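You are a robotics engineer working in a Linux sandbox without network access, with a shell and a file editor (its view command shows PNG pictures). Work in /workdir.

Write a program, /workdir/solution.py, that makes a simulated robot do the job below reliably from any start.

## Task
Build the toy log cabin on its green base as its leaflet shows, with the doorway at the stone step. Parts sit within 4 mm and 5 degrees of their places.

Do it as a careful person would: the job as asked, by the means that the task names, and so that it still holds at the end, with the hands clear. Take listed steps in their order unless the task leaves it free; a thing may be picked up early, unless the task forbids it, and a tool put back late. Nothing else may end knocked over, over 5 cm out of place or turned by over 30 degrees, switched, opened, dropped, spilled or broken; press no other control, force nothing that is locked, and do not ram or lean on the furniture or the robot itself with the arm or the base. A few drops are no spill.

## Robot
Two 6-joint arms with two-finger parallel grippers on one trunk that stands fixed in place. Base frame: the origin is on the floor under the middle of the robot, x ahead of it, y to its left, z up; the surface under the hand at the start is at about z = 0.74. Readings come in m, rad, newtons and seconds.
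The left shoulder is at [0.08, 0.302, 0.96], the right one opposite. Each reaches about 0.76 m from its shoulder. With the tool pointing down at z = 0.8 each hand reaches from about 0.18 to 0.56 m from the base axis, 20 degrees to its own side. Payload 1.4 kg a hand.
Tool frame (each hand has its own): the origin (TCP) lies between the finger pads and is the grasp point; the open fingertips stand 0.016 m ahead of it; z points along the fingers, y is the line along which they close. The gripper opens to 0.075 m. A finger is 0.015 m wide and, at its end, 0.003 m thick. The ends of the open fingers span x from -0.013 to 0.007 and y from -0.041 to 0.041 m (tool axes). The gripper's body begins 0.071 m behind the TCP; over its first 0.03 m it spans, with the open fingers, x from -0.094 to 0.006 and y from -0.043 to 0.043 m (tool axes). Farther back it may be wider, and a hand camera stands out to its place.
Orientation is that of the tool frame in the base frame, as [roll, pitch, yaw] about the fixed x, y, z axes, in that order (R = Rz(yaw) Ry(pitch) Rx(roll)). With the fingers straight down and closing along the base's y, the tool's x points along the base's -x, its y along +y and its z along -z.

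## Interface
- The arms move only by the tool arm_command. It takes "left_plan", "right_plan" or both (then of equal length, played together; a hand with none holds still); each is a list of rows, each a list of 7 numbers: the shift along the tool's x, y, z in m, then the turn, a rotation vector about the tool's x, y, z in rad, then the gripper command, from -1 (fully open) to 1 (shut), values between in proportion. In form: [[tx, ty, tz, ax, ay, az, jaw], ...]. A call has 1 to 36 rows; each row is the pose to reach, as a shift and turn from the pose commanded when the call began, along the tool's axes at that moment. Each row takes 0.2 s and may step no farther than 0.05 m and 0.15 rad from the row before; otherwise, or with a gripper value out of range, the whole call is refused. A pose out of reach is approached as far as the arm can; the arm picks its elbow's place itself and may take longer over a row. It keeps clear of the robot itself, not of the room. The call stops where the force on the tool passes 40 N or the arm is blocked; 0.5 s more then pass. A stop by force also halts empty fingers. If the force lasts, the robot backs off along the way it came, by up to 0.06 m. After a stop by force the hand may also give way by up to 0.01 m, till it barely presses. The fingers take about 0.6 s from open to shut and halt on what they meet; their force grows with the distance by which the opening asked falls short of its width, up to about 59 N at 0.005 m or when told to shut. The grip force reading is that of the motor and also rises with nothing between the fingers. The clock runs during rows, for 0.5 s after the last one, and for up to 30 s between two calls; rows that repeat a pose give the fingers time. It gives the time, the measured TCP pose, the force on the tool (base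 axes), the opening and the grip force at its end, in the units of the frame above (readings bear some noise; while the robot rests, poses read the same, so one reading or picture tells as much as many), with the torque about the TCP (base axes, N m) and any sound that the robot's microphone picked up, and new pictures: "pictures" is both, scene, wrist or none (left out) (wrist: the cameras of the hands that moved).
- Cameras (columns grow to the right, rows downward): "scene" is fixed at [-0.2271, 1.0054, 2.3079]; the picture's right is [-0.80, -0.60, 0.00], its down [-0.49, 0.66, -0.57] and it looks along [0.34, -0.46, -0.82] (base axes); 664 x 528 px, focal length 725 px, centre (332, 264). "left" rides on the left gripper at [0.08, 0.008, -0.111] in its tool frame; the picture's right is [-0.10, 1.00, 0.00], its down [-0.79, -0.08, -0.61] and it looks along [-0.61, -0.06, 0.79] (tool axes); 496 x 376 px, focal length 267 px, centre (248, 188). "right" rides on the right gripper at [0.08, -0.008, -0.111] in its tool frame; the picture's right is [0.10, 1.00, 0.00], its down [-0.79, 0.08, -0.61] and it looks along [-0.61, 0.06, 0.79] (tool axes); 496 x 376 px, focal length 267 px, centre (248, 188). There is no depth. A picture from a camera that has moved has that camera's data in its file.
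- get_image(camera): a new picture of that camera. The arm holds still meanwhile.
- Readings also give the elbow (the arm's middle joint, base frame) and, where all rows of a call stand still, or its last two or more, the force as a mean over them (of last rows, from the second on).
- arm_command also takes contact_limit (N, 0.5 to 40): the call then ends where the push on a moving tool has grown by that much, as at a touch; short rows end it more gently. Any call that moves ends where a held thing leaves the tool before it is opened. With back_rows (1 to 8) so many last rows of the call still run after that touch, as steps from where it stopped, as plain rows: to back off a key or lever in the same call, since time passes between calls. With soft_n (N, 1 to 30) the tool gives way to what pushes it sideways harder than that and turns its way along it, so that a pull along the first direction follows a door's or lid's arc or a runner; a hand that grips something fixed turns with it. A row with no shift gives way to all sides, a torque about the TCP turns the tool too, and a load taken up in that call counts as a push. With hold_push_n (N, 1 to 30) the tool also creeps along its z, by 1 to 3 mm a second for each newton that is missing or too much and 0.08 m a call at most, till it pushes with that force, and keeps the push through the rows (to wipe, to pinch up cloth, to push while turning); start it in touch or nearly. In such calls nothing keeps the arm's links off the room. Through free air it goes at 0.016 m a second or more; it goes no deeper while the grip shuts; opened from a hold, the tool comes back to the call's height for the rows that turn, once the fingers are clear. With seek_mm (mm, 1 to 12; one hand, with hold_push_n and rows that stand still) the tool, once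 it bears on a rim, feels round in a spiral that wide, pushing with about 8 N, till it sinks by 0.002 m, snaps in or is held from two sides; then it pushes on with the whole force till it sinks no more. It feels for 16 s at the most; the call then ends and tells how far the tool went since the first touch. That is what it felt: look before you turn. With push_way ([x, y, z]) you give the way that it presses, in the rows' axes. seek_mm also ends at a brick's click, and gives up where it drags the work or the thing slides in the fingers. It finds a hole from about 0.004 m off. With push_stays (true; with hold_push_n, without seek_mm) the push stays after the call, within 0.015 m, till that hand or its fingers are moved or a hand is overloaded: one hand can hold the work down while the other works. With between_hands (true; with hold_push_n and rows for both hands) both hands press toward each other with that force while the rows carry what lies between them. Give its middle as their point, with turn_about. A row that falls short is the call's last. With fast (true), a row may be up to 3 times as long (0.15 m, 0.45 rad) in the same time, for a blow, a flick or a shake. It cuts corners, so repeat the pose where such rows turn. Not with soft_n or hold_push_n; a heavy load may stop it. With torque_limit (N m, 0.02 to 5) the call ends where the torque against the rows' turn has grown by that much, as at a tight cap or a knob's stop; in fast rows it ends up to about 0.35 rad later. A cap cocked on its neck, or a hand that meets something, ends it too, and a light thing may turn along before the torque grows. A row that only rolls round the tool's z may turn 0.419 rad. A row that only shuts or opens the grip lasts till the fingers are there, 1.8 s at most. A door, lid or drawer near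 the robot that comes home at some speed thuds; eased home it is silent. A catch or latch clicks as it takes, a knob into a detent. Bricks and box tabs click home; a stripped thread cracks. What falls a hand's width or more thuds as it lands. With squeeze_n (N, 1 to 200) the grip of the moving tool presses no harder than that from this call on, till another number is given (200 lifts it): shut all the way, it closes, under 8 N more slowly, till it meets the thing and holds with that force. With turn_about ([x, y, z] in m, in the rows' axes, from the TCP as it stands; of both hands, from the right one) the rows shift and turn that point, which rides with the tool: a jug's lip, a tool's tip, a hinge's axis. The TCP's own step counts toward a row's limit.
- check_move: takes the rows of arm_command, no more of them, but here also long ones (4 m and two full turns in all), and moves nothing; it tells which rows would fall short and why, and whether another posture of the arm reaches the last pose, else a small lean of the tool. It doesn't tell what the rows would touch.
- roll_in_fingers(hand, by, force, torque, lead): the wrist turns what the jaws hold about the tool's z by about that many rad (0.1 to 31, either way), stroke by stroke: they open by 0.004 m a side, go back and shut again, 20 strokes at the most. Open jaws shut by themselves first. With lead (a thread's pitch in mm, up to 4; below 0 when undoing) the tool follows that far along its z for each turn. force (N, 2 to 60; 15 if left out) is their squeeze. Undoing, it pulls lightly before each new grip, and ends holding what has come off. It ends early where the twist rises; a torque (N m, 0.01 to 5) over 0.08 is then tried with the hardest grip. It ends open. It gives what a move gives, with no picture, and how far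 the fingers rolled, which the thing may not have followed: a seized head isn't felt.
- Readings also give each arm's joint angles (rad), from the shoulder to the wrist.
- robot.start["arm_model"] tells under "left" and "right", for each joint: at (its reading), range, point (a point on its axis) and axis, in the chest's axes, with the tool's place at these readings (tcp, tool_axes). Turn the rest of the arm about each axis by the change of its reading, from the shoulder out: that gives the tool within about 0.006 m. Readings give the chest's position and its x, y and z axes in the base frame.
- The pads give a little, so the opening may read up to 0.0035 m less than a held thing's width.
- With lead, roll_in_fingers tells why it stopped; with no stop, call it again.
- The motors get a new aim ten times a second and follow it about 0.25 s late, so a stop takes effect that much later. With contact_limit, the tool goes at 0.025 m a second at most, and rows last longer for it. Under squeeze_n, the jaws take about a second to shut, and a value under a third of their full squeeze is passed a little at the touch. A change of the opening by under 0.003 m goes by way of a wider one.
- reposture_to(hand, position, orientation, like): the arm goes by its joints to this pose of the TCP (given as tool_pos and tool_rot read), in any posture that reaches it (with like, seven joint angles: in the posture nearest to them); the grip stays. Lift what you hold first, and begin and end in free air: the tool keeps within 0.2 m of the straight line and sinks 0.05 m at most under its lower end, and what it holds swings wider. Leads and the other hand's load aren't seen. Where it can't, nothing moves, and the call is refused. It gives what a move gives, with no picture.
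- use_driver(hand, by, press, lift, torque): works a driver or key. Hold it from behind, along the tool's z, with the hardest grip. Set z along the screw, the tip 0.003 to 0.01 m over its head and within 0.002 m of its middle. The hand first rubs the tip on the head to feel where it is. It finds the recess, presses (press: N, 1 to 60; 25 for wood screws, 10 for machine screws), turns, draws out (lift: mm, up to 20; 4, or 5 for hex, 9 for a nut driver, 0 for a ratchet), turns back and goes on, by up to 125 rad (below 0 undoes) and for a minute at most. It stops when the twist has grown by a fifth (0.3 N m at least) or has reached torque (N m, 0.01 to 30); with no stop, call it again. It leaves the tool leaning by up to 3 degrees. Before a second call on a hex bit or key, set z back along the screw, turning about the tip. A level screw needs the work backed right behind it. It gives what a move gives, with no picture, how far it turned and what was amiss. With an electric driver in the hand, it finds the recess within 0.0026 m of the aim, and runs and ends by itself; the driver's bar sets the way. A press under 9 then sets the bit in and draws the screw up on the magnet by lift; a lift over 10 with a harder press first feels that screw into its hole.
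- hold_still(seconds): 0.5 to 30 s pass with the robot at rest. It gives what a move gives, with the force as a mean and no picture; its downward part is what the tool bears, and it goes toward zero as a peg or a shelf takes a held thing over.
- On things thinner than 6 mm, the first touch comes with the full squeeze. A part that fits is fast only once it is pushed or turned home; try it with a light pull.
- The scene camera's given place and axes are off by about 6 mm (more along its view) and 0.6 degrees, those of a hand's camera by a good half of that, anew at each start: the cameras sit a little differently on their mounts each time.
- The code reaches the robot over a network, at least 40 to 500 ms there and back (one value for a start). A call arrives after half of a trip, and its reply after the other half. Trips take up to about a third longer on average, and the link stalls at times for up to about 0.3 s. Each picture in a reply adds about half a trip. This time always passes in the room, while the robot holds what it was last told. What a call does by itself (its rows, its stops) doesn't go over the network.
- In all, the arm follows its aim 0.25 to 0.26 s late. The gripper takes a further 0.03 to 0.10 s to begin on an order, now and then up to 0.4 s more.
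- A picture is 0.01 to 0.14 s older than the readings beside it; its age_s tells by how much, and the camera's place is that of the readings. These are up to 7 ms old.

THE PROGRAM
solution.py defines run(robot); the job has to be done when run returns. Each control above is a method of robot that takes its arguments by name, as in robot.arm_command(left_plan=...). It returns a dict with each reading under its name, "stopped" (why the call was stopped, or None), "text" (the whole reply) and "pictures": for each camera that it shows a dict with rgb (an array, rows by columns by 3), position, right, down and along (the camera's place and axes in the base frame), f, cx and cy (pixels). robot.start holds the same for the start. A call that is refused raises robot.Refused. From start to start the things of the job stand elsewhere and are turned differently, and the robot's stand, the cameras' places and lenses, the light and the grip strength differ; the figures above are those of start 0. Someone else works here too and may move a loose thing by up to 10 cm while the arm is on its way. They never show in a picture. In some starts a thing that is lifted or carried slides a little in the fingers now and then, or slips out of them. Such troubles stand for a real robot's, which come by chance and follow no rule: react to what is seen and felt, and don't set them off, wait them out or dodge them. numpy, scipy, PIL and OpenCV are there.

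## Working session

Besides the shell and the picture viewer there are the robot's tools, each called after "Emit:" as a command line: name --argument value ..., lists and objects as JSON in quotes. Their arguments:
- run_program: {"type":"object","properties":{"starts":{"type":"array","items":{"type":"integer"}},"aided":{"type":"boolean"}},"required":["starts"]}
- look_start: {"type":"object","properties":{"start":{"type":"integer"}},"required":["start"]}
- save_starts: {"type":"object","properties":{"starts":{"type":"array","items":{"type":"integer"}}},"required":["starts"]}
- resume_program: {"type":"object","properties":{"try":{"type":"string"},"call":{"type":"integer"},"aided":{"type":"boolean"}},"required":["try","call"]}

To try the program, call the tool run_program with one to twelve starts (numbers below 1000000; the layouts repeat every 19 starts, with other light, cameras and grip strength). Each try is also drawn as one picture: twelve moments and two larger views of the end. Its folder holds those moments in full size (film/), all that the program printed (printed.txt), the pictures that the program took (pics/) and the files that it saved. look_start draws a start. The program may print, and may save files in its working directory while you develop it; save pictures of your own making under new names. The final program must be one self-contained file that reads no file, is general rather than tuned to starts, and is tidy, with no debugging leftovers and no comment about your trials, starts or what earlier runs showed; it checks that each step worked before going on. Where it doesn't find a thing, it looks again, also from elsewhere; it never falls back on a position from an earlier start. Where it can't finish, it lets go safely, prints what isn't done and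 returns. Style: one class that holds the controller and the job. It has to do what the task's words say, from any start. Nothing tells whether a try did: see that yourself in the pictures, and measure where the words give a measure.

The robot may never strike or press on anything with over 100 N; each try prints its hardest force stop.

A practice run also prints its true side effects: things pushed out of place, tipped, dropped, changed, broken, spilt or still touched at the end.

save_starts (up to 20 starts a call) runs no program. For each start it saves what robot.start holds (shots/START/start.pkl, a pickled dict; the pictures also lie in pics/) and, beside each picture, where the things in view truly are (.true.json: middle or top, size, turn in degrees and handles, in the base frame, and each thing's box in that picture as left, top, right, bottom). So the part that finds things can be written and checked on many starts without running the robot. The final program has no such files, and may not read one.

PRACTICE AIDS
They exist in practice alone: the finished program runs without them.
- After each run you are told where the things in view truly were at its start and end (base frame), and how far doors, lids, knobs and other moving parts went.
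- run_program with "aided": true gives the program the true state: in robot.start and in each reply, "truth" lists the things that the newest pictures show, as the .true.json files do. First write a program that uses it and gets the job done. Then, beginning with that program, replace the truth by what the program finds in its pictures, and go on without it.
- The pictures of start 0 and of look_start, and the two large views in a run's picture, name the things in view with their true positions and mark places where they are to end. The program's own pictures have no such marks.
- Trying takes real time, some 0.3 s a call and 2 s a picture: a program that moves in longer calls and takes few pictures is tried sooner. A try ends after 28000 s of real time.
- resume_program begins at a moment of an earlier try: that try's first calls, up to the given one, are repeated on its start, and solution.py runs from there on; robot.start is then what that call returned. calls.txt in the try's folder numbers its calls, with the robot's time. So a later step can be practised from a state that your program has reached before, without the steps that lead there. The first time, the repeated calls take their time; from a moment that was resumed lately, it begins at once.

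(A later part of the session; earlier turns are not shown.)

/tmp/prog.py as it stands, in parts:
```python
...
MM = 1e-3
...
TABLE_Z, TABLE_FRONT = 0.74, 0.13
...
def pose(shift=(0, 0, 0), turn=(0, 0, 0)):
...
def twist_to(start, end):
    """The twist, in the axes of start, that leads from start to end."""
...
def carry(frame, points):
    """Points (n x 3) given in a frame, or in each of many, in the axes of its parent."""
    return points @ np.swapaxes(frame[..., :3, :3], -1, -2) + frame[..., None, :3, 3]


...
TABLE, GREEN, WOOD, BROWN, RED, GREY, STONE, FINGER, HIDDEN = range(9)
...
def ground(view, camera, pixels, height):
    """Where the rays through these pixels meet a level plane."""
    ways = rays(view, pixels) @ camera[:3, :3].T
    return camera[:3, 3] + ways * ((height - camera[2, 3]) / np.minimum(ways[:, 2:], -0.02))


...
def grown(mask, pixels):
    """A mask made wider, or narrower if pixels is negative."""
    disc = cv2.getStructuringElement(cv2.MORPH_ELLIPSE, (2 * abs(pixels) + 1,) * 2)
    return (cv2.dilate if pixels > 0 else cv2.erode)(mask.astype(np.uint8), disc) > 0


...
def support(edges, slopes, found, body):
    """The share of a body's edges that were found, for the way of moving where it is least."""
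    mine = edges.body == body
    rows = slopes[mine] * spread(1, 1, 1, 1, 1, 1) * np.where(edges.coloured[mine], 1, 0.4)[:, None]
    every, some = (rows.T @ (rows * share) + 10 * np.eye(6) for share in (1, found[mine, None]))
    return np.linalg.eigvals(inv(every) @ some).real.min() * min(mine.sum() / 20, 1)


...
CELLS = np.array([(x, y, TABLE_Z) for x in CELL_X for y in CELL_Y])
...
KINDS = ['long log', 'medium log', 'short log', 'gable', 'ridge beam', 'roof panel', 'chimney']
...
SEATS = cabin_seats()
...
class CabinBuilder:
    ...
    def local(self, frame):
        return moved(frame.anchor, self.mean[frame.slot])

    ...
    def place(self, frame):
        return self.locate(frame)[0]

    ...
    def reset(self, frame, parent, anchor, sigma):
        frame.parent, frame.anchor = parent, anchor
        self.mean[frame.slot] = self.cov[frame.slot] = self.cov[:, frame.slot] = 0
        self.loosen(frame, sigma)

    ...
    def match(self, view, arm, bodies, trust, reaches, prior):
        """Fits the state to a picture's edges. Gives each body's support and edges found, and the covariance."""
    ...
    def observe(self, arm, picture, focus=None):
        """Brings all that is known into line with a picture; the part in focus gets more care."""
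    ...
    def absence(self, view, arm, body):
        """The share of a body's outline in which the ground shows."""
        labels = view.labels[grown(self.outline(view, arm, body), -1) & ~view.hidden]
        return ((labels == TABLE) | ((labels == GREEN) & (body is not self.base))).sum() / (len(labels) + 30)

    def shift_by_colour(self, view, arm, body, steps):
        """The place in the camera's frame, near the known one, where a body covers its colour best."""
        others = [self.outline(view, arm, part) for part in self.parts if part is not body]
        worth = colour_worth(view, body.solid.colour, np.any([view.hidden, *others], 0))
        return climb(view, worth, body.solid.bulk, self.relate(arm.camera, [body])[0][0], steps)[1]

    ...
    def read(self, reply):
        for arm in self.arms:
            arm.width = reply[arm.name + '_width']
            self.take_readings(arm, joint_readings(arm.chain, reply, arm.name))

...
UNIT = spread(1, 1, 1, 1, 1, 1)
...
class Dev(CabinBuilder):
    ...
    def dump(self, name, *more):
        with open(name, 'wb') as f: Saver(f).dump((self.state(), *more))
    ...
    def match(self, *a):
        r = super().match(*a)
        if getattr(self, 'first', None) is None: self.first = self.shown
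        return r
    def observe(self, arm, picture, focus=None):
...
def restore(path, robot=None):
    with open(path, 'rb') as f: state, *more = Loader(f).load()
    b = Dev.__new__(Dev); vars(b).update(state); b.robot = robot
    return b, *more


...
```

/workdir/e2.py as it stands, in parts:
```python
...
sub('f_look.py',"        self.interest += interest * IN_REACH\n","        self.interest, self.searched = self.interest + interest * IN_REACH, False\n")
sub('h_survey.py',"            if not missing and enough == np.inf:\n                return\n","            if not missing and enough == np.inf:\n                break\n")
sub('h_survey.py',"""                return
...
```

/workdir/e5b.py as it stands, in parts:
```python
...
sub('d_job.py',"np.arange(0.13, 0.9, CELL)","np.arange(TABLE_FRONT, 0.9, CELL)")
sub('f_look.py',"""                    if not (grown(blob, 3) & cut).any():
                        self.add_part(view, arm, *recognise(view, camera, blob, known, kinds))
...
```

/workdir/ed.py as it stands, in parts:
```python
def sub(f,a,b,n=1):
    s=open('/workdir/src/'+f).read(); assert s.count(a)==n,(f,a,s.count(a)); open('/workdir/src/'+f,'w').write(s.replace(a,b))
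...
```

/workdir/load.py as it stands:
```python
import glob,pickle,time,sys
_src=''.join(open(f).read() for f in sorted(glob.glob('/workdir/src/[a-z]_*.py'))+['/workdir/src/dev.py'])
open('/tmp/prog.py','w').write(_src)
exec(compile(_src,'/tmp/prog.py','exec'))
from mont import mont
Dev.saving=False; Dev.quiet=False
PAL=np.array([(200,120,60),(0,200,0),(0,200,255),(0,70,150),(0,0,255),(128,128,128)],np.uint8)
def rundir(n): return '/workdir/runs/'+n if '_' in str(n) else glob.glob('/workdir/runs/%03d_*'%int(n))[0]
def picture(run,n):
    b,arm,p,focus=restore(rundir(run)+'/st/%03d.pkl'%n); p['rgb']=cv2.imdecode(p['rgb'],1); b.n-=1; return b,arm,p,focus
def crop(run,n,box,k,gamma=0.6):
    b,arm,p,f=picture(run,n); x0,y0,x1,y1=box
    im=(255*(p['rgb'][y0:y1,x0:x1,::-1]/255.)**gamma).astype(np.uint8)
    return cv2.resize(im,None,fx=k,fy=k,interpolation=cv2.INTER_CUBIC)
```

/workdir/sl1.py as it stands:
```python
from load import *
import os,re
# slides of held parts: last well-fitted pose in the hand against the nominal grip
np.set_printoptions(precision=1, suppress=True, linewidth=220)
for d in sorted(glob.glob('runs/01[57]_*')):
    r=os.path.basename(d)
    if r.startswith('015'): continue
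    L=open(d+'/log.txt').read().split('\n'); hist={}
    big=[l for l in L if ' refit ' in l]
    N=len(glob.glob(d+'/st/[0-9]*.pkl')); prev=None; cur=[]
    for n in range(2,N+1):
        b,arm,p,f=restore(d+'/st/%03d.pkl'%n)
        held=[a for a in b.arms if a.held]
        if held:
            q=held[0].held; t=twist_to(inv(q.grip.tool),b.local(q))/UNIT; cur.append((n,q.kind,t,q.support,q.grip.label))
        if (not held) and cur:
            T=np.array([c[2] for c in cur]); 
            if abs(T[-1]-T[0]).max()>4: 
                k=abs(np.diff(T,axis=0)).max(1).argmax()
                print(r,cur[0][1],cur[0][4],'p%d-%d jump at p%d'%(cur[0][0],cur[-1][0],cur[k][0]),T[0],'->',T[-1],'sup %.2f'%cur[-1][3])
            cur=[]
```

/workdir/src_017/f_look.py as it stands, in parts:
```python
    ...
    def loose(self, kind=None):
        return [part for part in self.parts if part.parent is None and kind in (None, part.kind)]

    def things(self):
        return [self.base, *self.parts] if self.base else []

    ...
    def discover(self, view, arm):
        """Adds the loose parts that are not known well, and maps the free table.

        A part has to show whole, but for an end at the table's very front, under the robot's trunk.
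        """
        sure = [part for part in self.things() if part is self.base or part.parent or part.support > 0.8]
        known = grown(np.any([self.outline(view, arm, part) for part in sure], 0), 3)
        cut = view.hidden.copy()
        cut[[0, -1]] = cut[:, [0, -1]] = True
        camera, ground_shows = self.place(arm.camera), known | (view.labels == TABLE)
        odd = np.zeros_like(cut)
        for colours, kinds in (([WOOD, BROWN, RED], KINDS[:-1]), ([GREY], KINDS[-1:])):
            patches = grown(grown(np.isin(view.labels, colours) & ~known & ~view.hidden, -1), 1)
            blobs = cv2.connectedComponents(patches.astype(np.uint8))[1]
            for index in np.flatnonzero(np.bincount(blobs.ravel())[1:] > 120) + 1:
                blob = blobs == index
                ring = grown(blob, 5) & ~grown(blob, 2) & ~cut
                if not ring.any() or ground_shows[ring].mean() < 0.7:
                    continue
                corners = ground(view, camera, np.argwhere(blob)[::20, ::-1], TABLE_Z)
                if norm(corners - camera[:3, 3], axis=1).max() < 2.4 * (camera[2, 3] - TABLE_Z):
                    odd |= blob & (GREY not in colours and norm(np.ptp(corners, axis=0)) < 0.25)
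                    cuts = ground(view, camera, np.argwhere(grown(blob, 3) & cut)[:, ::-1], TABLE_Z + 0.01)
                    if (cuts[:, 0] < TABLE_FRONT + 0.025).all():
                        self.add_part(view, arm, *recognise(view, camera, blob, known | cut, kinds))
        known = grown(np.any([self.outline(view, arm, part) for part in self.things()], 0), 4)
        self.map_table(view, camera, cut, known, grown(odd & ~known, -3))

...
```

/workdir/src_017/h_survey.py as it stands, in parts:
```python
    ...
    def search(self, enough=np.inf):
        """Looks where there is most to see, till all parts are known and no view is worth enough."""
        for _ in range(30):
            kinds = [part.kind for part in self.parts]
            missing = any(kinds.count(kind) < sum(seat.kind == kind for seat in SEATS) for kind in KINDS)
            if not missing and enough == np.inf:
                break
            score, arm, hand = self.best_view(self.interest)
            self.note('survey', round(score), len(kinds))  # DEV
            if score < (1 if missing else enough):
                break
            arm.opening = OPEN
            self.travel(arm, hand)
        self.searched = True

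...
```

```bash
cd /workdir && (python3 rg.py 017 0 > /tmp/rg0.txt & python3 rg.py 017 1 > /tmp/rg1.txt; wait); cat /tmp/rg0.txt /tmp/rg1.txt | cut -c1-200; cat src/c_arms.py | sed -n 1,40p
```

```text
14 p151 MISS dx [ 1.0  1.7] dy [-1.4 -1.5] z [ 16.9  18.7] | dx [ 1.2  1.9] dy [-1.0 -0.9] z [ 12.7  15.1] | gx [-0.0 -0.8] cam [-131    8]
14 p155  ok  dx [ 0.7  1.2] dy [-1.1 -0.5] z [ 16.7  19.0] | dx [-1.0 -0.7] dy [ 0.8  1.3] z [ 7.8  8.0] | gx [-0.2 -0.5] cam [-131    8]
14 p157  ok  dx [ 0.3  0.7] dy [-0.4  0.0] z [ 5.2  5.6] | dx [-0.4 -0.1] dy [ 0.8  1.2] z [ 0.6  0.3] | gx [-0.1 -0.4] cam [-130    7]
16 p182  ok  dx [ 0.7  1.5] dy [-0.7 -0.4] z [ 16.4  16.4] | dx [-1.1 -0.5] dy [ 0.4  0.6] z [ 7.5  6.7] | gx [ 0.6 -0.1] cam [-141    5]
16 p185 MISS dx [-0.4  0.1] dy [-0.0  0.4] z [ 7.6  7.2] | dx [-0.8  0.0] dy [ 0.2  0.3] z [ 5.1  4.3] | gx [ 1.0  0.1] cam [-140    5]
16 p190  ok  dx [ 0.9  1.1] dy [-1.0 -0.8] z [ 17.6  16.8] | dx [-0.4 -0.3] dy [ 0.1  0.4] z [ 8.3  5.9] | gx [ 0.7  0.6] cam [-140    4]
16 p193  ok  dx [ 0.8  0.8] dy [-0.9 -0.5] z [ 8.5  6.4] | dx [ 0.6  0.3] dy [-0.3  0.2] z [ 2.8  0.2] | gx [ 0.7  0.9] cam [-138    3]
18 p150  ok  dx [-2.2 -1.9] dy [-0.8 -1.1] z [ 18.7  17.9] | dx [ 0.4  0.8] dy [ 1.0  0.6] z [ 3.6  6.2] | gx [ 1.0  0.5] cam [ 112    4]
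18 p152  ok  dx [-1.6 -1.3] dy [-0.6 -0.6] z [ 8.9  7.2] | dx [ 3.1  3.0] dy [ 0.7  0.6] z [-1.1  0.9] | gx [ 0.9  1.0] cam [ 114    7]
28 p132 MISS dx [ 1.5  1.7] dy [ 1.7  1.2] z [ 16.7  18.0] | dx [-8.1 -8.1] dy [ 1.5 -0.1] z [ 12.1   6.3] | gx [-0.1 -0.3] cam [-96   8]
28 p137  ok  dx [ 0.0  0.8] dy [ 1.9  1.9] z [ 17.8  17.8] | dx [-1.9 -1.3] dy [-0.5 -0.7] z [ 6.2  4.2] | gx [-0.0 -0.7] cam [-96  10]
28 p139  ok  dx [-0.3  0.3] dy [ 0.5  0.9] z [ 6.7  7.3] | dx [-0.7 -0.4] dy [-0.3  0.0] z [ 1.8  2.2] | gx [-0.5 -0.8] cam [-98   2]
30 p200 MISS dx [ 1.9  1.6] dy [ 1.2  1.4] z [ 16.5  16.8] | dx [ 0.2 -0.8] dy [ 0.9  1.0] z [ 15.2   9.5] | gx [-1.2 -0.4] cam [-141    7]
30 p205 MISS dx [ 2.4  1.8] dy [ 0.9  0.5] z [ 18.2  17.4] | dx [ 1.4  0.8] dy [-0.3 -0.6] z [ 10.8   9.6] | gx [-1.0 -0.4] cam [-143   11]
30 p210  ok  dx [ 1.8  1.1] dy [ 1.5  1.4] z [ 19.6  18.0] | dx [ 0.4 -0.3] dy [-0.1 -0.3] z [ 9.9  7.0] | gx [-1.2 -0.5] cam [-143   12]
30 p212 MISS dx [ 1.1  0.4] dy [ 0.5  0.5] z [ 7.5  7.7] | dx [ 0.8  0.4] dy [ 0.2  0.4] z [ 4.9  5.3] | gx [-1.9 -1.5] cam [-144    8]
30 p215  ok  dx [ 1.2  1.0] dy [ 1.0  1.0] z [ 18.9  18.6] | dx [-0.5 -0.7] dy [-0.9 -0.7] z [ 8.0  6.0] | gx [-2.1 -2.0] cam [-145    8]
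30 p217 MISS dx [-1.0 -1.2] dy [ 0.4  0.4] z [ 5.5  5.4] | dx [ 0.0 -1.1] dy [ 0.6  0.6] z [ 1.9  4.1] | gx [-2.9 -1.8] cam [-147    7]
30 p220  ok  dx [-0.1 -0.8] dy [ 0.8  0.6] z [ 18.3  20.1] | dx [-0.7 -1.1] dy [-0.4 -0.8] z [ 8.0  9.4] | gx [-2.9 -2.5] cam [-146    8]
30 p222 MISS dx [-1.4 -1.8] dy [-0.7 -0.5] z [ 4.3  4.9] | dx [-1.2 -1.8] dy [-0.7 -0.5] z [ 3.1  3.8] | gx [-3.0 -2.4] cam [-146    8]
30 p225  ok  dx [ 3.4  2.7] dy [ 1.0  1.2] z [ 17.6  18.6] | dx [ 1.9  1.0] dy [-0.6 -0.5] z [ 5.2  5.7] | gx [-3.3 -2.3] cam [-142    9]
30 p227 MISS dx [ 2.3  1.4] dy [ 0.0 -0.1] z [ 6.1  5.5] | dx [ 2.6  1.6] dy [ 0.1 -0.0] z [ 5.1  5.4] | gx [-3.4 -2.4] cam [-142   10]
30 p231  ok  dx [ 0.9 -0.0] dy [ 1.0  0.8] z [ 19.1  19.3] | dx [-0.6 -1.5] dy [-0.7 -0.5] z [ 7.2  5.9] | gx [-3.5 -2.6] cam [-144   12]
30 p234  ok  dx [ 0.2 -0.6] dy [ 0.7  0.7] z [ 7.6  6.5] | dx [-0.6 -1.3] dy [-0.6 -0.4] z [ 1.0 -0.2] | gx [-3.4 -2.7] cam [-144   13]
32 p185  ok  dx [ 1.0  1.2] dy [ 1.2  1.2] z [ 17.0  16.5] | dx [-0.4 -0.1] dy [-0.6 -1.0] z [ 6.4  4.3] | gx [ 0.3 -0.0] cam [-100   11]
32 p188  ok  dx [ 0.0  0.4] dy [ 0.5  0.4] z [ 4.9  4.1] | dx [-0.5 -0.1] dy [-0.2 -0.6] z [ 0.9 -0.4] | gx [ 0.3 -0.1] cam [-101   12]
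46 p155  ok  dx [ 1.8  1.9] dy [ 0.8  1.2] z [ 17.7  18.8] | dx [-0.4 -0.4] dy [-0.7 -0.4] z [ 8.0  6.5] | gx [ 0.4  0.5] cam [-96   9]
46 p158  ok  dx [ 0.9  1.0] dy [ 0.6  0.5] z [ 7.2  7.0] | dx [-0.3 -0.3] dy [-0.4 -0.5] z [ 2.0  0.5] | gx [ 0.4  0.3] cam [-96  11]
15 p148 MISS dx [ 0.0  1.0] dy [-0.5 -0.9] z [ 19.1  18.7] | dx [-1.2 -0.3] dy [ 0.2 -0.1] z [ 14.4  11.8] | gx [ 0.8 -0.2] cam [  10  141]
15 p152 MISS dx [-0.5  0.3] dy [-2.2 -1.9] z [ 19.0  18.8] | dx [-1.7 -1.0] dy [-1.3 -1.1] z [ 10.5   8.3] | gx [ 0.8  0.1] cam [   9  137]
15 p157 MISS dx [ 0.6  1.0] dy [ 0.4  0.2] z [ 17.6  16.0] | dx [ 0.0  0.2] dy [ 0.9  1.0] z [ 11.3   9.2] | gx [ 0.9  0.6] cam [  12  138]
15 p162  ok  dx [ 0.6  0.7] dy [-0.5 -0.7] z [ 16.8  15.5] | dx [-0.6 -0.6] dy [ 0.3  0.1] z [ 9.2  6.6] | gx [ 0.6  0.6] cam [  11  136]
15 p166  ok  dx [ 0.7  0.7] dy [-1.0 -1.1] z [ 8.5  7.4] | dx [-0.3 -0.3] dy [-0.3 -0.2] z [ 3.2  1.4] | gx [ 0.7  0.7] cam [  12  134]
17 p127  ok  dx [ 1.1  2.2] dy [ 0.6  1.1] z [ 17.1  19.5] | dx [-1.8 -0.6] dy [-0.8 -0.5] z [ 6.2  5.3] | gx [ 0.4 -0.7] cam [-108    7]
17 p129  ok  dx [-0.1  1.0] dy [-0.5 -0.5] z [ 5.8  5.8] | dx [-1.2 -0.1] dy [-0.8 -0.6] z [ 2.2  1.0] | gx [ 0.3 -0.8] cam [-107    8]
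29 p138 MISS dx [-0.6  1.9] dy [ 1.7  2.2] z [ 17.6  17.8] | dx [-1.0  1.5] dy [ 1.4  1.8] z [ 11.7  13.2] | gx [ 1.5 -1.0] cam [-99  16]
29 p143 MISS dx [ 0.4  2.7] dy [ 2.1  2.2] z [ 16.8  18.2] | dx [-1.2  0.6] dy [ 2.2  2.7] z [ 11.8  11.6] | gx [ 1.4 -0.4] cam [-97  20]
29 p147  ok  dx [ 0.0  2.0] dy [ 1.3  1.5] z [ 17.0  17.9] | dx [-1.8  0.2] dy [-0.7 -0.8] z [ 5.9  5.0] | gx [ 1.3 -0.7] cam [-96  12]
29 p149  ok  dx [ 0.0  2.1] dy [ 0.6  0.6] z [ 6.4  6.8] | dx [-0.7  1.5] dy [-0.1 -0.1] z [ 2.8  2.6] | gx [ 1.4 -0.7] cam [-95  13]
29 p158  ok  dx [ 0.9  2.8] dy [ 1.9  2.1] z [ 17.6  18.3] | dx [ 0.6  2.6] dy [ 1.2  0.9] z [ 8.6  9.0] | gx [ 1.6 -0.4] cam [-96  17]
29 p160 MISS dx [-0.4  1.7] dy [ 1.3  1.3] z [ 7.8  9.1] | dx [-0.7  1.3] dy [ 1.0  1.3] z [ 5.4  6.5] | gx [ 1.8 -0.2] cam [-97  13]
29 p162  ok  dx [-0.4  1.6] dy [ 1.3  1.8] z [ 17.0  17.8] | dx [-2.0 -0.2] dy [-0.4 -1.1] z [ 7.6  7.0] | gx [ 1.8 -0.1] cam [-96  15]
29 p164 MISS dx [-0.5  1.4] dy [ 1.0  0.9] z [ 7.4  7.4] | dx [-0.9  1.0] dy [ 0.9  1.3] z [ 5.8  5.6] | gx [ 2.0  0.2] cam [-96  16]
29 p167  ok  dx [-0.4  1.4] dy [ 1.1  1.0] z [ 16.3  16.3] | dx [-1.6 -0.1] dy [-0.3 -1.3] z [ 8.1  6.7] | gx [ 1.9  0.4] cam [-95  18]
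29 p169 MISS dx [-0.2  1.4] dy [ 1.3  1.0] z [ 7.9  9.4] | dx [-3.8 -2.8] dy [ 0.9 -0.0] z [ 3.9  1.8] | gx [ 1.3  0.3] cam [-97  13]
29 p173  ok  dx [ 0.5  1.6] dy [ 1.8  1.7] z [ 17.3  18.3] | dx [-1.2 -0.3] dy [-0.3 -1.5] z [ 6.9  6.2] | gx [ 1.4  0.5] cam [-96  17]
29 p175 MISS dx [-1.0 -0.2] dy [ 0.2 -0.1] z [ 5.6  6.0] | dx [-4.5 -4.3] dy [ 0.7  0.1] z [ 3.7  1.1] | gx [ 0.5  0.3] cam [-98  10]
29 p178  ok  dx [ 0.7  0.3] dy [ 1.5  1.9] z [ 17.5  19.4] | dx [-1.0 -1.8] dy [-0.5 -1.2] z [ 6.4  6.5] | gx [-0.3  0.5] cam [-99  14]
29 p180 MISS dx [ 0.3 -0.3] dy [ 0.6  1.5] z [ 6.5  6.7] | dx [-2.7 -3.0] dy [ 0.2  0.8] z [ 4.0  1.6] | gx [-0.8 -0.4] cam [-98  14]
29 p185  ok  dx [ 1.2  1.3] dy [ 1.2  1.2] z [ 16.7  16.3] | dx [-0.5 -0.7] dy [ 0.0 -0.6] z [ 9.5  7.3] | gx [-0.9 -0.7] cam [-96  18]
29 p187  ok  dx [ 0.1  0.2] dy [ 0.1  0.2] z [ 5.2  6.2] | dx [-3.1 -3.2] dy [ 0.8  0.1] z [ 3.1  1.3] | gx [-1.2 -1.1] cam [-100   10]
7 p128 MISS dx [-1.4 -0.9] dy [-1.1 -1.1] z [ 16.7  15.9] | dx [-1.7 -1.8] dy [-1.4 -1.8] z [ 15.8  14.7] | gx [-0.2 -0.1] cam [167 -13]
7 p131 MISS dx [-1.4 -1.2] dy [-1.6 -1.5] z [ 17.3  16.4] | dx [-2.2 -1.9] dy [-1.8 -1.4] z [ 16.1  15.0] | gx [ 0.1 -0.2] cam [166 -13]
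7 p135  ok  dx [-0.8 -0.3] dy [-1.0 -0.9] z [ 17.7  16.9] | dx [ 0.3  0.9] dy [ 0.9  0.7] z [ 7.0  7.3] | gx [ 0.3 -0.2] cam [168 -12]
7 p138  ok  dx [-0.1  0.6] dy [-0.1 -0.4] z [ 7.1  5.8] | dx [ 0.8  1.2] dy [ 0.9  0.6] z [ 0.8  0.0] | gx [ 0.5  0.1] cam [169 -10]


# The arms. Their readings list seven joints, of which six move.

JOINTS = [0, 1, 3, 4, 5, 6]
DOWN = turned('y', 180)
STRIDE, CREEP = 0.042, 0.009
LEAST_BEND, TRAVEL_BEND = 0.55, 0.8
SHOULDER = np.eye(6)[1]
SIGHT = np.linspace((70, 0, -95, 5), (20, 0, -20, 5), 4) * MM
SAG = np.array([1, 4, 3, 0, 0, 0]) * 1e-3
PLAY = np.array([2, 3, 0.5, 6, 5, 13]) * 1e-3
DRIFT = np.array([3, 3, 4, 6, 6, 7]) * 1e-3
ARM_ERRORS = np.r_[[0.04] * 6, [1e-4, 0.02, 0.02, 0.04, 0.04, 1e-4], PLAY / 3 + 1e-3, DRIFT]


def squared_up(columns, position):
    left, _, right = np.linalg.svd(columns)
    result = pose(position)
    result[:3, :3] = left @ right
    return result


def arm_chain(start, name):
    model = start['arm_model'][name]
    chest = squared_up(np.transpose(start['chest axes']), start['chest position'])
    at, limits, points, axes = (np.array(model[key])[JOINTS] for key in ('at', 'range', 'point', 'axis'))
    points, axes = carry(chest, points), unit(axes @ chest[:3, :3].T)
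    screws = np.zeros((6, 4, 4))
    screws[:, :3, :3], screws[:, :3, 3] = skew(axes), np.cross(points, axes)
    return Record(at=at, limits=limits + [0.1, -0.1], points=points, axes=axes, screws=screws,
                  tool=chest @ squared_up(np.transpose(model['tool_axes']), model['tcp']))


def camera_mount(side):
    return squared_up([[-0.0977 * side, -0.7865, -0.6098], [0.9952, -0.0772 * side, -0.0599 * side],
                       [0, -0.6128, 0.7903]], [0.0804, 0.0077 * side, -0.1103])


def forward(chain, angles):
```

```bash
cd /workdir && for s in 29 30 17 15 18; do echo == $s; awk '/ plan /{p=($0 ~ /gable/)} p' runs/017_start$s/log.txt | grep -E " (plan|centre|seated|lower) " | cut -c1-130; done
```

```text
== 29
c242 p115 plan gable right 2.4 [0.263, -0.267] (15, 0, 0, -20, 0, 0) seat 12
c262 p122 lower [-0.1 -1.   1.6 -0.9  0.   0.1] 0.85
c262 p122 centre [ 0.1  1.  -0.   0.  -0.  -0.1]
c264 p123 seated gable [ 0.3 -1.  -0.3  0.6 -0.   0.1] [-0.243, -0.232] 0.73
c264 p123 plan gable right 0.0 [0.498, -0.321] (-14, 0, 0, 10, 0, 0) seat 13
c280 p129 lower [-1.3 -1.   0.9 -0.8  1.3 -0.2] 0.69
c280 p129 centre [ 1.5  1.  -0.   0.  -0.   0.2]
c282 p130 centre [-0.3 -0.9 -0.   0.  -0.  -0.4]
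c284 p131 seated gable [-0.1  0.4 -0.4 -0.5 -0.  -0.1] [-0.46, -0.414] 0.8
c284 p131 seated gable [ 0.5 -0.9 -0.4  0.2 -0.3  0. ] [-0.606, -0.15] 0.66
c285 p132 seated gable [-0.2  0.7 -0.1 -0.3  0.   0.3] [-0.074, -0.128] 0.58
c285 p132 seated gable [ 0.4 -1.3 -0.3 -0.1 -0.   0.2] [-0.323, -0.273] 0.76
== 30
c237 p107 plan gable right 0.5 [0.346, -0.341] (-14, 0, 0, 20, 0, 0) seat 12
c273 p115 lower [-0.5 -3.6 13.9 -0.1 -0.6 -0.3] 0.16
c293 p120 lower [ 5.  -2.6 13.9  0.1 -0.9  0. ] 0.15
c315 p125 lower [ 7.8 -1.  14.1  0.2 -1.7 -0. ] 0.16
c331 p130 lower [ 5.7 -1.  -1.3 -0.  -0.2 -0.2] 0.97
c334 p132 seated long log [-12.    2.2   4.1  -1.6  -0.2  -2. ] [3.979, 4.477] 0.97
c334 p132 seated long log [ 1.1 -2.1 -0.2 -0.1 -0.  -1.3] [-0.041, -0.006] 0.97
c335 p133 seated long log [-11.7   2.1   4.2  -0.9   0.1  -2. ] [4.343, 4.157] 0.91
c355 p141 plan gable right 2.5 [0.515, -0.078] (-14, 0, 0, 20, 0, 0) seat 12
c367 p146 lower [ 1.2  0.1  1.2 -0.6  0.9  0.1] 0.33
c367 p146 centre [-0.3 -0.1 -0.   0.  -0.  -0.1]
c369 p147 seated gable [ 0.4 -0.  -0.5 -0.3  0.2 -0.1] [-0.278, -0.565] 0.85
c369 p147 plan gable right 1.6 [0.641, -0.405] (-14, 0, 0, 30, 0, 0) seat 13
c395 p156 lower [-1.9 -0.7  6.6 -0.6 -0.5  0.1] 0.37
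c407 p160 lower [-2.  -1.4  4.5  0.  -0.1  0.7] 0.35
c429 p165 lower [-1.6 -1.   2.9 -0.4  0.   0.2] 0.31
c429 p165 centre [ 1.5  1.  -0.   0.  -0.  -0.2]
c431 p166 centre [ 3.8  1.8 -0.   0.  -0.  -0. ]
c433 p167 centre [-3.3 -1.7 -0.  -0.   0.  -0. ]
c437 p169 seated gable [ 1.1  2.6 -1.   0.1  0.2 -0.1] [-0.984, -1.254] 0.65
c437 p169 seated gable [-3.5 -2.2  3.2 -0.3  0.1  0.5] [3.379, 3.301] 0.67
c438 p170 seated gable [ 2.   2.6 -1.1 -0.3  0.4 -0. ] [-0.915, -1.479] 0.83
c438 p170 seated gable [-3.5 -2.6  3.3 -0.2 -0.3  0.3] [3.166, 3.625] 0.75
c439 p171 seated gable [-4.4 -2.2  3.4  0.3  0.2  0. ] [3.648, 3.379] 0.77
c439 p171 plan gable left 0.0 [0.484, 0.128] (-14, 0, 0, 10, 0, 0) seat 13
c455 p177 lower [-0.3  0.6  3.4  0.1 -0.3  0. ] 0.83
c460 p179 lower [-0.1 -0.2  3.9 -0.3 -0.9  0.1] 0.87
c467 p182 lower [ 0.2 -1.1  0.2 -0.9 -1.2  0.2] 0.97
c467 p182 centre [ 1.6  1.3 -0.   0.   0.  -0.2]
c469 p183 centre [ 1.1  0.8 -0.   0.   0.  -0.2]
c471 p184 seated gable [ 3.8  2.3 -1.7  0.1  0.1 -0.1] [-1.791, -1.875] 0.72
c471 p184 seated gable [-1.  -0.5 -1.4 -0.2  0.1  0.3] [-1.248, -1.361] 0.84
c472 p185 seated gable [ 3.5  2.2 -0.9 -0.3 -0.1 -0.3] [-1.079, -0.975] 0.67
c473 p186 seated gable [ 3.1  2.4 -1.1 -0.3 -0.2 -0.2] [-1.351, -1.02] 0.69
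c473 p186 seated gable [-0.5 -0.5 -0.8  0.5 -0.   0.4] [-0.727, -0.701] 0.76
c473 p186 plan gable left 1.0 [0.517, 0.022] (-14, 0, 0, 30, 0, 0) seat 12
c490 p193 lower [-0.6  0.5 -0.   0.7  0.4 -0.1] 0.72
c490 p193 centre [-1.  -0.5 -0.  -0.  -0.   0.1]
c492 p194 seated gable [ 1.   0.2  0.3  0.   0.1 -0.2] [0.252, 0.113] 0.81
== 17
c224 p107 plan gable right 0.0 [0.329, -0.442] (-14, 0, 0, 0, 0, 0) seat 12
c235 p112 lower [-0.6 -0.   1.  -1.7  1.   0.3] 0.75
c235 p112 centre [ 0.6  0.  -0.   0.  -0.  -0.3]
c237 p113 seated gable [-0.4  0.2 -0.3 -0.2 -0.3  0.1] [-0.502, -0.062] 0.7
c237 p113 plan gable right 0.1 [0.24, -0.458] (-14, 0, 0, 0, 0, 0) seat 13
c248 p118 lower [ 1.1  0.5  0.2  1.6 -0.1  0.1] 0.93
c248 p118 centre [-1.7 -0.5 -0.  -0.   0.  -0.1]
c250 p119 centre [-0.5 -0.3 -0.  -0.  -0.  -0. ]
c252 p120 seated gable [ 0.3  0.2 -0.4  0.1  0.3 -0.1] [-0.173, -0.62] 0.9
c252 p120 seated gable [-0.2  0.3 -0.7 -0.4 -0.4  0.1] [-1.019, -0.469] 0.5
c253 p121 seated gable [ 0.5  0.5 -0.   0.2  0.1  0. ] [0.092, -0.108] 0.82
c253 p121 seated gable [-0.1  0.2 -0.4 -0.4  0.1 -0.1] [-0.292, -0.47] 0.88
== 15
c278 p122 plan gable right 0.3 [0.475, -0.473] (-14, 0, 0, 20, 0, 0) seat 12
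c300 p128 lower [ 0.7 -0.1  0.8 -1.7 -0.3 -0.1] 0.55
c300 p128 centre [-0.9  0.1 -0.   0.   0.   0.1]
c302 p129 seated gable [ 2.4  0.3  1.4 -0.7 -0.   0.2] [1.374, 1.407] 0.68
c302 p129 plan gable right 2.5 [0.551, -0.602] (-32, 0, 0, 30, 0, 0) seat 13
c315 p135 lower [ 1.3 -0.8 -0.8 -1.6 -1.   0.1] 0.83
c315 p135 centre [-1.5  0.8  0.   0.   0.  -0. ]
c317 p136 centre [-0.9 -1.3  0.   0.   0.   0.4]
c319 p137 centre [-0.7  1.4  0.   0.   0.  -0. ]
c323 p139 seated gable [ 0.4  0.4 -0.4  0.2  0.2 -0.1] [-0.272, -0.539] 0.61
c323 p139 seated gable [ 0.1  1.  -0.1  0.4 -0.3  0.7] [-0.302, 0.127] 0.6
c324 p140 seated gable [ 0.7  0.5 -0.9  1.1  0.   0.5] [-0.858, -0.893] 0.61
c325 p141 seated gable [-0.3  1.3 -0.4  1.1  0.1  0.5] [-0.232, -0.39] 0.69
== 18
c253 p122 plan gable right 0.0 [0.446, -0.554] (-14, 0, 0, 10, 0, 0) seat 12
c267 p127 lower [ 0.  -0.6  0.8 -1.7 -1.3 -0.1] 0.71
c267 p127 centre [ 0.1  0.6 -0.   0.   0.   0.1]
c269 p128 seated gable [-0.1 -0.2 -0.2  0.8 -0.3  1.1] [-0.443, -0.025] 0.59
c269 p128 plan gable right 0.0 [0.324, -0.519] (-14, 0, 0, 0, 0, 0) seat 13
c285 p134 lower [-0.8  0.7 -0.1  1.6  1.   0. ] 0.73
c285 p134 centre [ 0.8 -0.7  0.  -0.  -0.  -0. ]
c287 p135 seated gable [-0.2 -0.4 -0.6  0.5  0.3  0.6] [-0.388, -0.737] 0.62
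c287 p135 seated gable [-0.6  0.5 -0.2  0.8  0.  -0.1] [-0.189, -0.203] 0.74
c288 p136 seated gable [-0.1  0.3 -0.7  1.6  0.1  0.5] [-0.634, -0.831] 0.73
c289 p137 seated gable [-0.4 -0.4 -0.5 -1.5 -0.3  0.2] [-0.586, -0.219] 0.82
```

```bash
cd /workdir && cat sl0.py; cat ed.py; python3 sl1.py 2>&1 | cut -c1-200
```

```text
from load import *
import re
# change of the held pose between successive pictures with no contact between (lift -> after travel)
for d in sorted(glob.glob('runs/%s*'%sys.argv[1])):
    L=open(d+'/log.txt').read().split('\n'); out=[]
    for i,l in enumerate(L):
        if ' gripped ' in l:
            n=int(l.split()[1][1:])
            try: S=[restore(d+'/st/%03d.pkl'%k) for k in (n+1,n+2,n+3)]
            except Exception: continue
            if not all(s[1].held for s in S): continue
            P=[s[0].local(s[1].held) for s in S]; h=S[0][1].held; c=pose(h.grip.tool[:3,3]+h.grip.tool[:3,2]*.008)
            t=[twist_to(P[k]@c,P[k+1]@c)/UNIT for k in (0,1)]
            for k in (0,1):
                if abs(t[k][:3]).max()>1.6 or abs(t[k][3:]).max()>2.5: out.append('p%d %s %s %s %s sup %.2f'%(n+1+k,h.kind[:5],('lift','trav')[k],h.grip.label,t[k],S[k+1][1].held.support))
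    print(d); print('\n'.join('   '+o for o in out))
def sub(f,a,b,n=1):
    s=open('/workdir/src/'+f).read(); assert s.count(a)==n,(f,a,s.count(a)); open('/workdir/src/'+f,'w').write(s.replace(a,b))
def between(f,a,z,b):
    s=open('/workdir/src/'+f).read(); assert s.count(a)==1,(f,a,s.count(a)); i=s.index(a); j=s.index(z,i) if z else len(s)
    open('/workdir/src/'+f,'w').write(s[:i]+b+s[j:])
017_start15 long log (-12, 0, 0, 20, 0, 0) p72-78 jump at p74 [-0.2  0.  -0.2 -0.6  0.3  0. ] -> [-1.6 -0.1 -0.2  4.4 -0.3  0.1] sup 0.82
017_start16 short log (-20, 0, 0, 30, -8, 0) p23-31 jump at p23 [ 0.2  0.  -0.3  0.2  0.9  0. ] -> [-5.2  0.4  0.6 -6.   0.8 -0. ] sup 0.83
017_start16 long log (-12, 0, 0, 30, 0, 0) p152-156 jump at p152 [-0.3 -0.  -0.8 -0.8  0.3  0. ] -> [-1.8  0.1  0.2  3.9  0.7 -0.1] sup 0.60
017_start2 medium log (-3, 0, 0, 10, 0, 0) p136-211 jump at p155 [-0.9  0.  -0.7 -0.2 -1.   0. ] -> [ 2.4  1.   4.  12.  32.  -2.3] sup 0.35
017_start30 gable (-14, 0, 0, 20, 0, 0) p109-130 jump at p129 [-0.8  0.  -1.2  0.  -0.1  0. ] -> [ -2.9  -0.1 -16.9  -0.3   1.9   0.3] sup 0.36
017_start30 gable (-14, 0, 0, 30, 0, 0) p189-193 jump at p189 [-0.6  0.  -0.1  0.  -0.8  0. ] -> [ 5.6  0.  -0.9  0.  -4.6  0.1] sup 0.63
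017_start30 chimney (0, 0, 0, 59, 0, 15) p278-281 jump at p279 [-0.   0.3 -1.7 -0.7  0.   0. ] -> [ 0.6 -7.7 -2.7 -2.3  0.3 -0.2] sup 0.40
017_start7 short log (20, 0, 0, 30, 0, 0) p62-65 jump at p62 [-0.1  0.   0.5 -0.8 -0.8  0. ] -> [ 0.  -0.1 -0.3  3.8 -0.4 -0.2] sup 0.82
```

```bash
cd /workdir && cat > ap1.py <<'EOF'
from ed import *
# (a) (b)
sub('f_look.py',"""        odd = np.zeros_like(cut)
        for colours, kinds in (([WOOD, BROWN, RED], KINDS[:-1]), ([GREY], KINDS[-1:])):
""","""        odd = np.zeros_like(cut)
        for colours, kinds, size in (([WOOD, BROWN, RED], KINDS[:-1], 0.25), ([GREY], KINDS[-1:], 0.09)):
""")
sub('f_look.py',"""                    odd |= blob & (GREY not in colours and norm(np.ptp(corners, axis=0)) < 0.25)
                    cuts = ground(view, camera, np.argwhere(grown(blob, 3) & cut)[:, ::-1], TABLE_Z + 0.01)
                    if (cuts[:, 0] < TABLE_FRONT + 0.025).all():
""","""                    odd |= blob & (self.lacks(kinds) and norm(np.ptp(corners, axis=0)) < size)
                    cuts = ground(view, camera, np.argwhere(grown(blob, 3) & cut)[:, ::-1], TABLE_Z + 0.01)
                    if (cuts[:, 0] < TABLE_FRONT + 0.025).all() and (norm(cuts - cuts[:1], axis=1) < 0.06).all():
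""")
sub('f_look.py',"""    def things(self):
""","""    def lacks(self, kinds):
        return any(kind in kinds for kind in Counter(seat.kind for seat in SEATS) - Counter(part.kind for part in self.parts))

    def things(self):
""")
sub('h_survey.py',"""            kinds = [part.kind for part in self.parts]
            missing = any(kinds.count(kind) < sum(seat.kind == kind for seat in SEATS) for kind in KINDS)
""","""            missing = self.lacks(KINDS)
""")
sub('h_survey.py',"round(score), len(kinds))","round(score), len(self.parts))")
EOF
python3 ap1.py; cat d11.py
```

```text
from load import *
# replay pictures of a run with the parts known at each moment; print what is newly recognised
run=sys.argv[1]
for n in map(int,sys.argv[2:]):
    b,arm,p,f=picture(run,n); b.quiet=True; b.lines=[]; before=set(b.parts); t=time.process_time(); b.observe(arm,p,f)
    print(n,'%.1fs'%(time.process_time()-t),[l.split(' ',3)[3] for l in b.lines if ' new ' in l],[(q.kind,b.place(q)[:2,3].round(3).tolist()) for q in b.parts if q not in before])
```

```bash
cd /workdir && cat > ap2.py <<'EOF'
from ed import *
sub('f_look.py',"""        odd = np.zeros_like(cut)
        for colours, kinds, size in (([WOOD, BROWN, RED], KINDS[:-1], 0.25), ([GREY], KINDS[-1:], 0.09)):
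""","""        odd = np.zeros_like(cut)
        for colours, kinds, size in (([WOOD, BROWN, RED], KINDS[:-1], 0.25),
                                     ([GREY], KINDS[-1:], 0.09 * ('chimney' in self.missing()))):
""")
sub('f_look.py',"odd |= blob & (self.lacks(kinds) and norm(np.ptp(corners, axis=0)) < size)","odd |= blob & (norm(np.ptp(corners, axis=0)) < size)")
sub('f_look.py',"""    def lacks(self, kinds):
        return any(kind in kinds for kind in Counter(seat.kind for seat in SEATS) - Counter(part.kind for part in self.parts))
""","""    def missing(self):
        return Counter(seat.kind for seat in SEATS) - Counter(part.kind for part in self.parts)
""")
sub('h_survey.py',"""            missing = self.lacks(KINDS)
            if not missing and enough == np.inf:
""","""            if not self.missing() and enough == np.inf:
""")
sub('h_survey.py',"(1 if missing else enough)","(1 if self.missing() else enough)")
EOF
python3 ap2.py
cat > ph.py <<'EOF'
from load import *
import os
# every part ever listed near the table's front, and the picture that added it
for d in sorted(glob.glob('runs/017_*')):
    r=os.path.basename(d); L=open(d+'/log.txt').read().split('\n')
    for n in sorted({int(l.split()[1][1:]) for l in L if ' new ' in l}):
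        try: b0=restore(d+'/st/%03d.pkl'%n)[0]; b1=restore(d+'/st/%03d.pkl'%(n+1))[0]
        except Exception: continue
        old=[(q.kind,b0.place(q)[:2,3]) for q in b0.loose()]
        for q in b1.loose():
            P=b1.place(q); lo=carry(P,q.solid.bulk)[:,0].min()
            if lo<0.17 and not any(k==q.kind and norm(x-P[:2,3])<0.02 for k,x in old): print(r,n,q.kind,P[:2,3].round(3).tolist(),'xmin %.3f'%lo, 'yaw %d'%(np.degrees(np.arctan2(P[1,0],P[0,0]))%180))
EOF
python3 ph.py
```

```text
017_start32 32 medium log [0.144, -0.041] xmin 0.133 yaw 90
017_start32 64 medium log [0.143, 0.002] xmin 0.131 yaw 91
017_start32 179 ridge beam [0.139, 0.257] xmin 0.131 yaw 90
017_start46 9 medium log [0.207, -0.254] xmin 0.140 yaw 162
017_start46 12 medium log [0.23, -0.397] xmin 0.163 yaw 177
017_start46 13 medium log [0.21, -0.183] xmin 0.143 yaw 179
017_start46 18 long log [0.181, 0.198] xmin 0.152 yaw 103
017_start46 19 short log [0.186, 0.394] xmin 0.166 yaw 111
```

```bash
cd /workdir && python3 d11.py 017_start32 32 64 179; python3 d11.py 017_start46 9 12 13 18 19; grep -E " (new|survey|forget) " runs/017_start32/log.txt | head -70 | cut -c1-80 | paste - - 
```

```text
32 2.2s [] []
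64 2.9s [] []
179 6.9s [] []
9 1.8s ['roof panel 0.98 0.98 0', 'medium log 0.98 0.94 0', 'gable 0.87 0.99 0'] [('roof panel', [0.467, -0.213]), ('medium log', [0.207, -0.254]), ('gable', [0.39, -0.428])]
12 1.3s ['medium log 0.99 0.98 0', 'medium log 0.98 0.99 0'] [('medium log', [0.257, -0.322]), ('medium log', [0.23, -0.397])]
13 1.6s ['medium log 0.99 0.97 0'] [('medium log', [0.21, -0.183])]
18 1.6s ['long log 0.96 0.72 0'] [('long log', [0.181, 0.198])]
19 1.3s ['short log 0.99 0.99 0'] [('short log', [0.186, 0.394])]
c2 p1 new ridge beam 0.95 1.0 0	c2 p1 new roof panel 0.98 0.95 0
c7 p5 survey 237 2	c8 p6 new long log 1.0 0.99 0
c8 p6 new long log 1.0 0.99 0	c8 p6 new long log 0.99 1.0 0
c8 p6 new short log 0.97 1.0 0	c8 p6 new short log 0.95 1.0 0
c8 p6 survey 195 7	c9 p7 new gable 1.0 0.92 0
c9 p7 new gable 0.94 0.98 0	c9 p7 survey 197 9
c10 p8 new medium log 0.99 0.92 0	c10 p8 new medium log 0.99 1.0 0
c10 p8 new chimney 0.76 0.53 1	c10 p8 survey 208 11
c11 p9 new medium log 1.0 0.94 0	c11 p9 survey 217 12
c12 p10 new roof panel 0.95 0.99 0	c12 p10 survey 119 13
c13 p11 new medium log 0.99 0.99 0	c13 p11 survey 115 14
c15 p12 new long log 0.99 0.98 0	c15 p12 new short log 0.99 0.98 0
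c15 p12 survey 52 16	c16 p13 survey 25 16
c17 p14 new long log 0.99 0.89 1	c17 p14 new long log 0.98 0.84 1
c17 p14 survey 55 16	c18 p15 new short log 0.99 0.99 0
c18 p15 survey 12 17	c19 p16 survey 11 17
c20 p17 survey 9 17	c22 p18 survey 11 17
c23 p19 survey 8 17	c24 p20 survey 6 17
c26 p21 survey 8 17	c27 p22 survey 6 17
c28 p23 survey 5 17	c29 p24 new ridge beam 0.84 0.63 0
c29 p24 survey 4 17	c31 p25 new ridge beam 0.83 0.62 0
c31 p25 survey 4 17	c32 p26 survey 3 17
c33 p27 survey 3 17	c35 p28 survey 4 17
c36 p29 survey 3 17	c37 p30 survey 23 17
c39 p31 new ridge beam 0.88 0.62 0	c39 p31 survey 5 17
c40 p32 new medium log 1.03 0.71 0	c40 p32 survey 4 18
c41 p33 survey 9 18	c42 p34 survey 11 18
c89 p57 forget medium log	c89 p57 survey 154 17
c90 p58 new medium log 1.0 0.97 0	c90 p58 survey 36 18
c91 p59 survey 30 18	c92 p60 survey 16 18
c93 p61 survey 15 18	c94 p62 survey 13 18
c96 p63 new ridge beam 0.89 0.53 0	c96 p63 survey 13 18
c97 p64 new medium log 1.01 0.74 1	c97 p64 survey 8 18
c98 p65 survey 8 18	c99 p66 new ridge beam 0.79 0.52 1
c99 p66 survey 6 18	c100 p67 survey 6 18
```

```bash
cd /workdir && cat > d14.py <<'EOF'
from load import *
import os
# replay the survey pictures: what is recognised now against then, and where grey patches raise interest
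for k,d in enumerate(sorted(glob.glob('runs/017_*'))):
    if k%2!=int(sys.argv[1]): continue
    r=os.path.basename(d); L=open(d+'/log.txt').read().split('\n')
    last=int([l for l in L if ' plan ' in l][0].split()[1][1:])
    e=None
    for n in range(last+1,400):
        try: s=restore(d+'/st/%03d.pkl'%n)[0]
        except Exception: break
        c=s.loose('chimney')
        if c: e=s.place(c[0])[:2,3]; break
    for n in range(1,last+1):
        b,arm,p,f=picture(r,n); b.quiet=True; b.lines=[]; i0=b.interest.copy(); b.observe(arm,p,f)
        now=sorted(' '.join(l.split()[3:-3]) for l in b.lines if ' new ' in l and float(l.split()[-2])>=0.7)
        then=sorted(' '.join(l.split()[3:-3]) for l in L if ' new ' in l and l.split()[1]=='p%d'%n and float(l.split()[-2])>=0.7)
        hot=(b.interest==3)&(i0!=3)
        nxt=restore(d+'/st/%03d.pkl'%(n+1))[0].interest==3
        extra=hot&~nxt
        if now!=then or extra.sum(): print(r,n,'now',now,'then',then,'extra hot',extra.sum(),CELLS[extra,:2].mean(0).round(2).tolist() if extra.sum() else '','chimney at',e.round(2).tolist() if e is not None else None,flush=True)
EOF
(python3 d14.py 0 > /tmp/a0.txt & python3 d14.py 1 > /tmp/a1.txt; wait); cat /tmp/a0.txt /tmp/a1.txt | cut -c1-230
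```

```text
017_start14 1 now ['medium log', 'medium log'] then ['medium log', 'medium log'] extra hot 324 [0.52, 0.33] chimney at [0.5, 0.31]
017_start14 3 now ['long log'] then ['long log'] extra hot 332 [0.52, 0.33] chimney at [0.5, 0.31]
017_start14 4 now [] then [] extra hot 232 [0.51, 0.35] chimney at [0.5, 0.31]
017_start14 5 now [] then [] extra hot 357 [0.52, 0.33] chimney at [0.5, 0.31]
017_start16 1 now ['medium log', 'medium log', 'medium log', 'ridge beam'] then ['medium log', 'medium log', 'medium log', 'ridge beam'] extra hot 1 [0.47, -0.34] chimney at [0.6, 0.11]
017_start16 3 now ['long log'] then ['long log'] extra hot 250 [0.64, 0.13] chimney at [0.6, 0.11]
017_start16 4 now [] then [] extra hot 242 [0.57, 0.14] chimney at [0.6, 0.11]
017_start16 5 now [] then [] extra hot 332 [0.63, 0.13] chimney at [0.6, 0.11]
017_start16 7 now ['roof panel'] then ['roof panel'] extra hot 249 [0.63, 0.15] chimney at [0.6, 0.11]
017_start16 8 now ['long log', 'long log', 'long log', 'short log', 'short log'] then ['long log', 'long log', 'long log', 'short log', 'short log'] extra hot 266 [0.63, 0.09] chimney at [0.6, 0.11]
017_start16 15 now [] then [] extra hot 326 [0.61, 0.1] chimney at [0.6, 0.11]
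017_start18 6 now ['long log', 'short log'] then ['long log', 'short log'] extra hot 153 [0.27, 0.27] chimney at [0.28, 0.26]
017_start30 7 now ['medium log', 'roof panel'] then ['medium log', 'roof panel'] extra hot 290 [0.37, -0.36] chimney at [0.75, 0.49]
017_start46 3 now ['long log'] then ['long log'] extra hot 373 [0.5, 0.38] chimney at [0.48, 0.37]
017_start46 10 now ['long log', 'long log', 'short log', 'short log', 'short log'] then ['long log', 'long log', 'short log', 'short log', 'short log'] extra hot 22 [0.19, 0.1] chimney at [0.48, 0.37]
017_start46 11 now [] then [] extra hot 142 [0.23, -0.46] chimney at [0.48, 0.37]
017_start15 1 now ['long log', 'medium log', 'short log'] then ['long log', 'medium log', 'short log'] extra hot 279 [0.76, 0.27] chimney at [0.72, 0.27]
017_start15 9 now ['long log', 'short log', 'short log'] then ['long log', 'short log', 'short log'] extra hot 335 [0.75, 0.26] chimney at [0.72, 0.27]
017_start15 11 now ['chimney', 'ridge beam'] then ['chimney', 'ridge beam'] extra hot 216 [0.84, 0.18] chimney at [0.72, 0.27]
017_start17 2 now [] then [] extra hot 168 [0.16, 0.08] chimney at [0.42, 0.44]
017_start17 4 now [] then [] extra hot 20 [0.19, -0.05] chimney at [0.42, 0.44]
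017_start17 7 now ['medium log', 'medium log'] then ['medium log', 'medium log'] extra hot 397 [0.66, -0.15] chimney at [0.42, 0.44]
017_start17 8 now ['gable', 'gable'] then ['gable', 'gable'] extra hot 204 [0.42, -0.41] chimney at [0.42, 0.44]
017_start29 7 now [] then [] extra hot 277 [0.67, -0.04] chimney at [0.22, 0.47]
017_start29 9 now ['roof panel'] then ['roof panel'] extra hot 147 [0.56, -0.33] chimney at [0.22, 0.47]
017_start32 14 now ['long log', 'long log'] then ['long log', 'long log'] extra hot 329 [0.18, 0.36] chimney at [0.19, 0.34]
017_start32 17 now [] then [] extra hot 289 [0.18, 0.33] chimney at [0.19, 0.34]
017_start32 24 now [] then [] extra hot 313 [0.18, 0.33] chimney at [0.19, 0.34]
017_start32 32 now [] then ['medium log'] extra hot 257 [0.15, -0.15] chimney at [0.19, 0.34]
017_start32 33 now [] then [] extra hot 34 [0.16, -0.1] chimney at [0.19, 0.34]
```

```bash
cd /workdir && cat > rh.py <<'EOF'
from load import *
import os
# held parts: fits from many starts, with support and share
class T(Dev):
    def refit(self, view, arm, bodies, trust, part):
        if part is arm.held:
            index = bodies.index(part); trust = np.where(np.arange(len(bodies)) == index, 1, trust)
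            sigma, ways = np.where(part.sliding, 4, 2) * part.play, np.flatnonzero(part.sliding)
            found = self.shift_by_colour(view, arm, part, np.diag(sigma)[ways]); now = self.local(part); nom=inv(part.grip.tool)
            starts = [inv(self.place(part.parent)) @ self.place(arm.camera) @ found, now]
            starts += [now @ pose((x * MM, 0, z * MM)) for x, z in ((-5, 0), (5, 0), (0, 5), (-14, 0), (14, 0))]
            starts += [nom @ pose((0,0,z*MM)) for z in (0,-5,-10,-15,-20)]
            mean, cov, anchor = self.mean, self.cov, part.anchor; s=self.shown; m=s.edges.body==index
            rows=[(part.support, s.found[m].mean(), part.found, twist_to(nom,now)/UNIT)]
            for start in starts:
                self.mean, self.cov = mean.copy(), cov.copy(); self.reset(part, part.parent, start, sigma)
                fit = self.match(view, arm, bodies, trust, (6, 3, 2), self.mean); s=self.shown; m=s.edges.body==index
                rows.append((fit.support[index], s.found[m].mean() if m.any() else 0, fit.found[index], twist_to(nom,self.local(part))/UNIT, self.absence(view,arm,part)))
            self.mean, self.cov, part.anchor = mean, cov, anchor
            OUT.append((self.tag,part.kind,part.grip.label,rows))
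OUT=[]
for k,d in enumerate(sorted(glob.glob('runs/017_*'))):
    if k%2!=int(sys.argv[1]): continue
    r=os.path.basename(d); L=open(d+'/log.txt').read().split('\n')
    if r=='017_start2': continue
    for n in sorted({int(l.split()[1][1:]) for l in L if ' refit ' in l}):
        b,arm,p,f=picture(r,n)
        if not arm.held: continue
        b.__class__=T; b.quiet=True; b.tag=(r,n); b.observe(arm,p,f)
pickle.dump(OUT,open('/tmp/rh%s.pkl'%sys.argv[1],'wb')); print(len(OUT))
EOF
time (python3 rh.py 0 & python3 rh.py 1; wait)
```

```text
Still running in the background as job /tmp/bash_jobs.1000/621ed8aeef13 (pid 9617).
```

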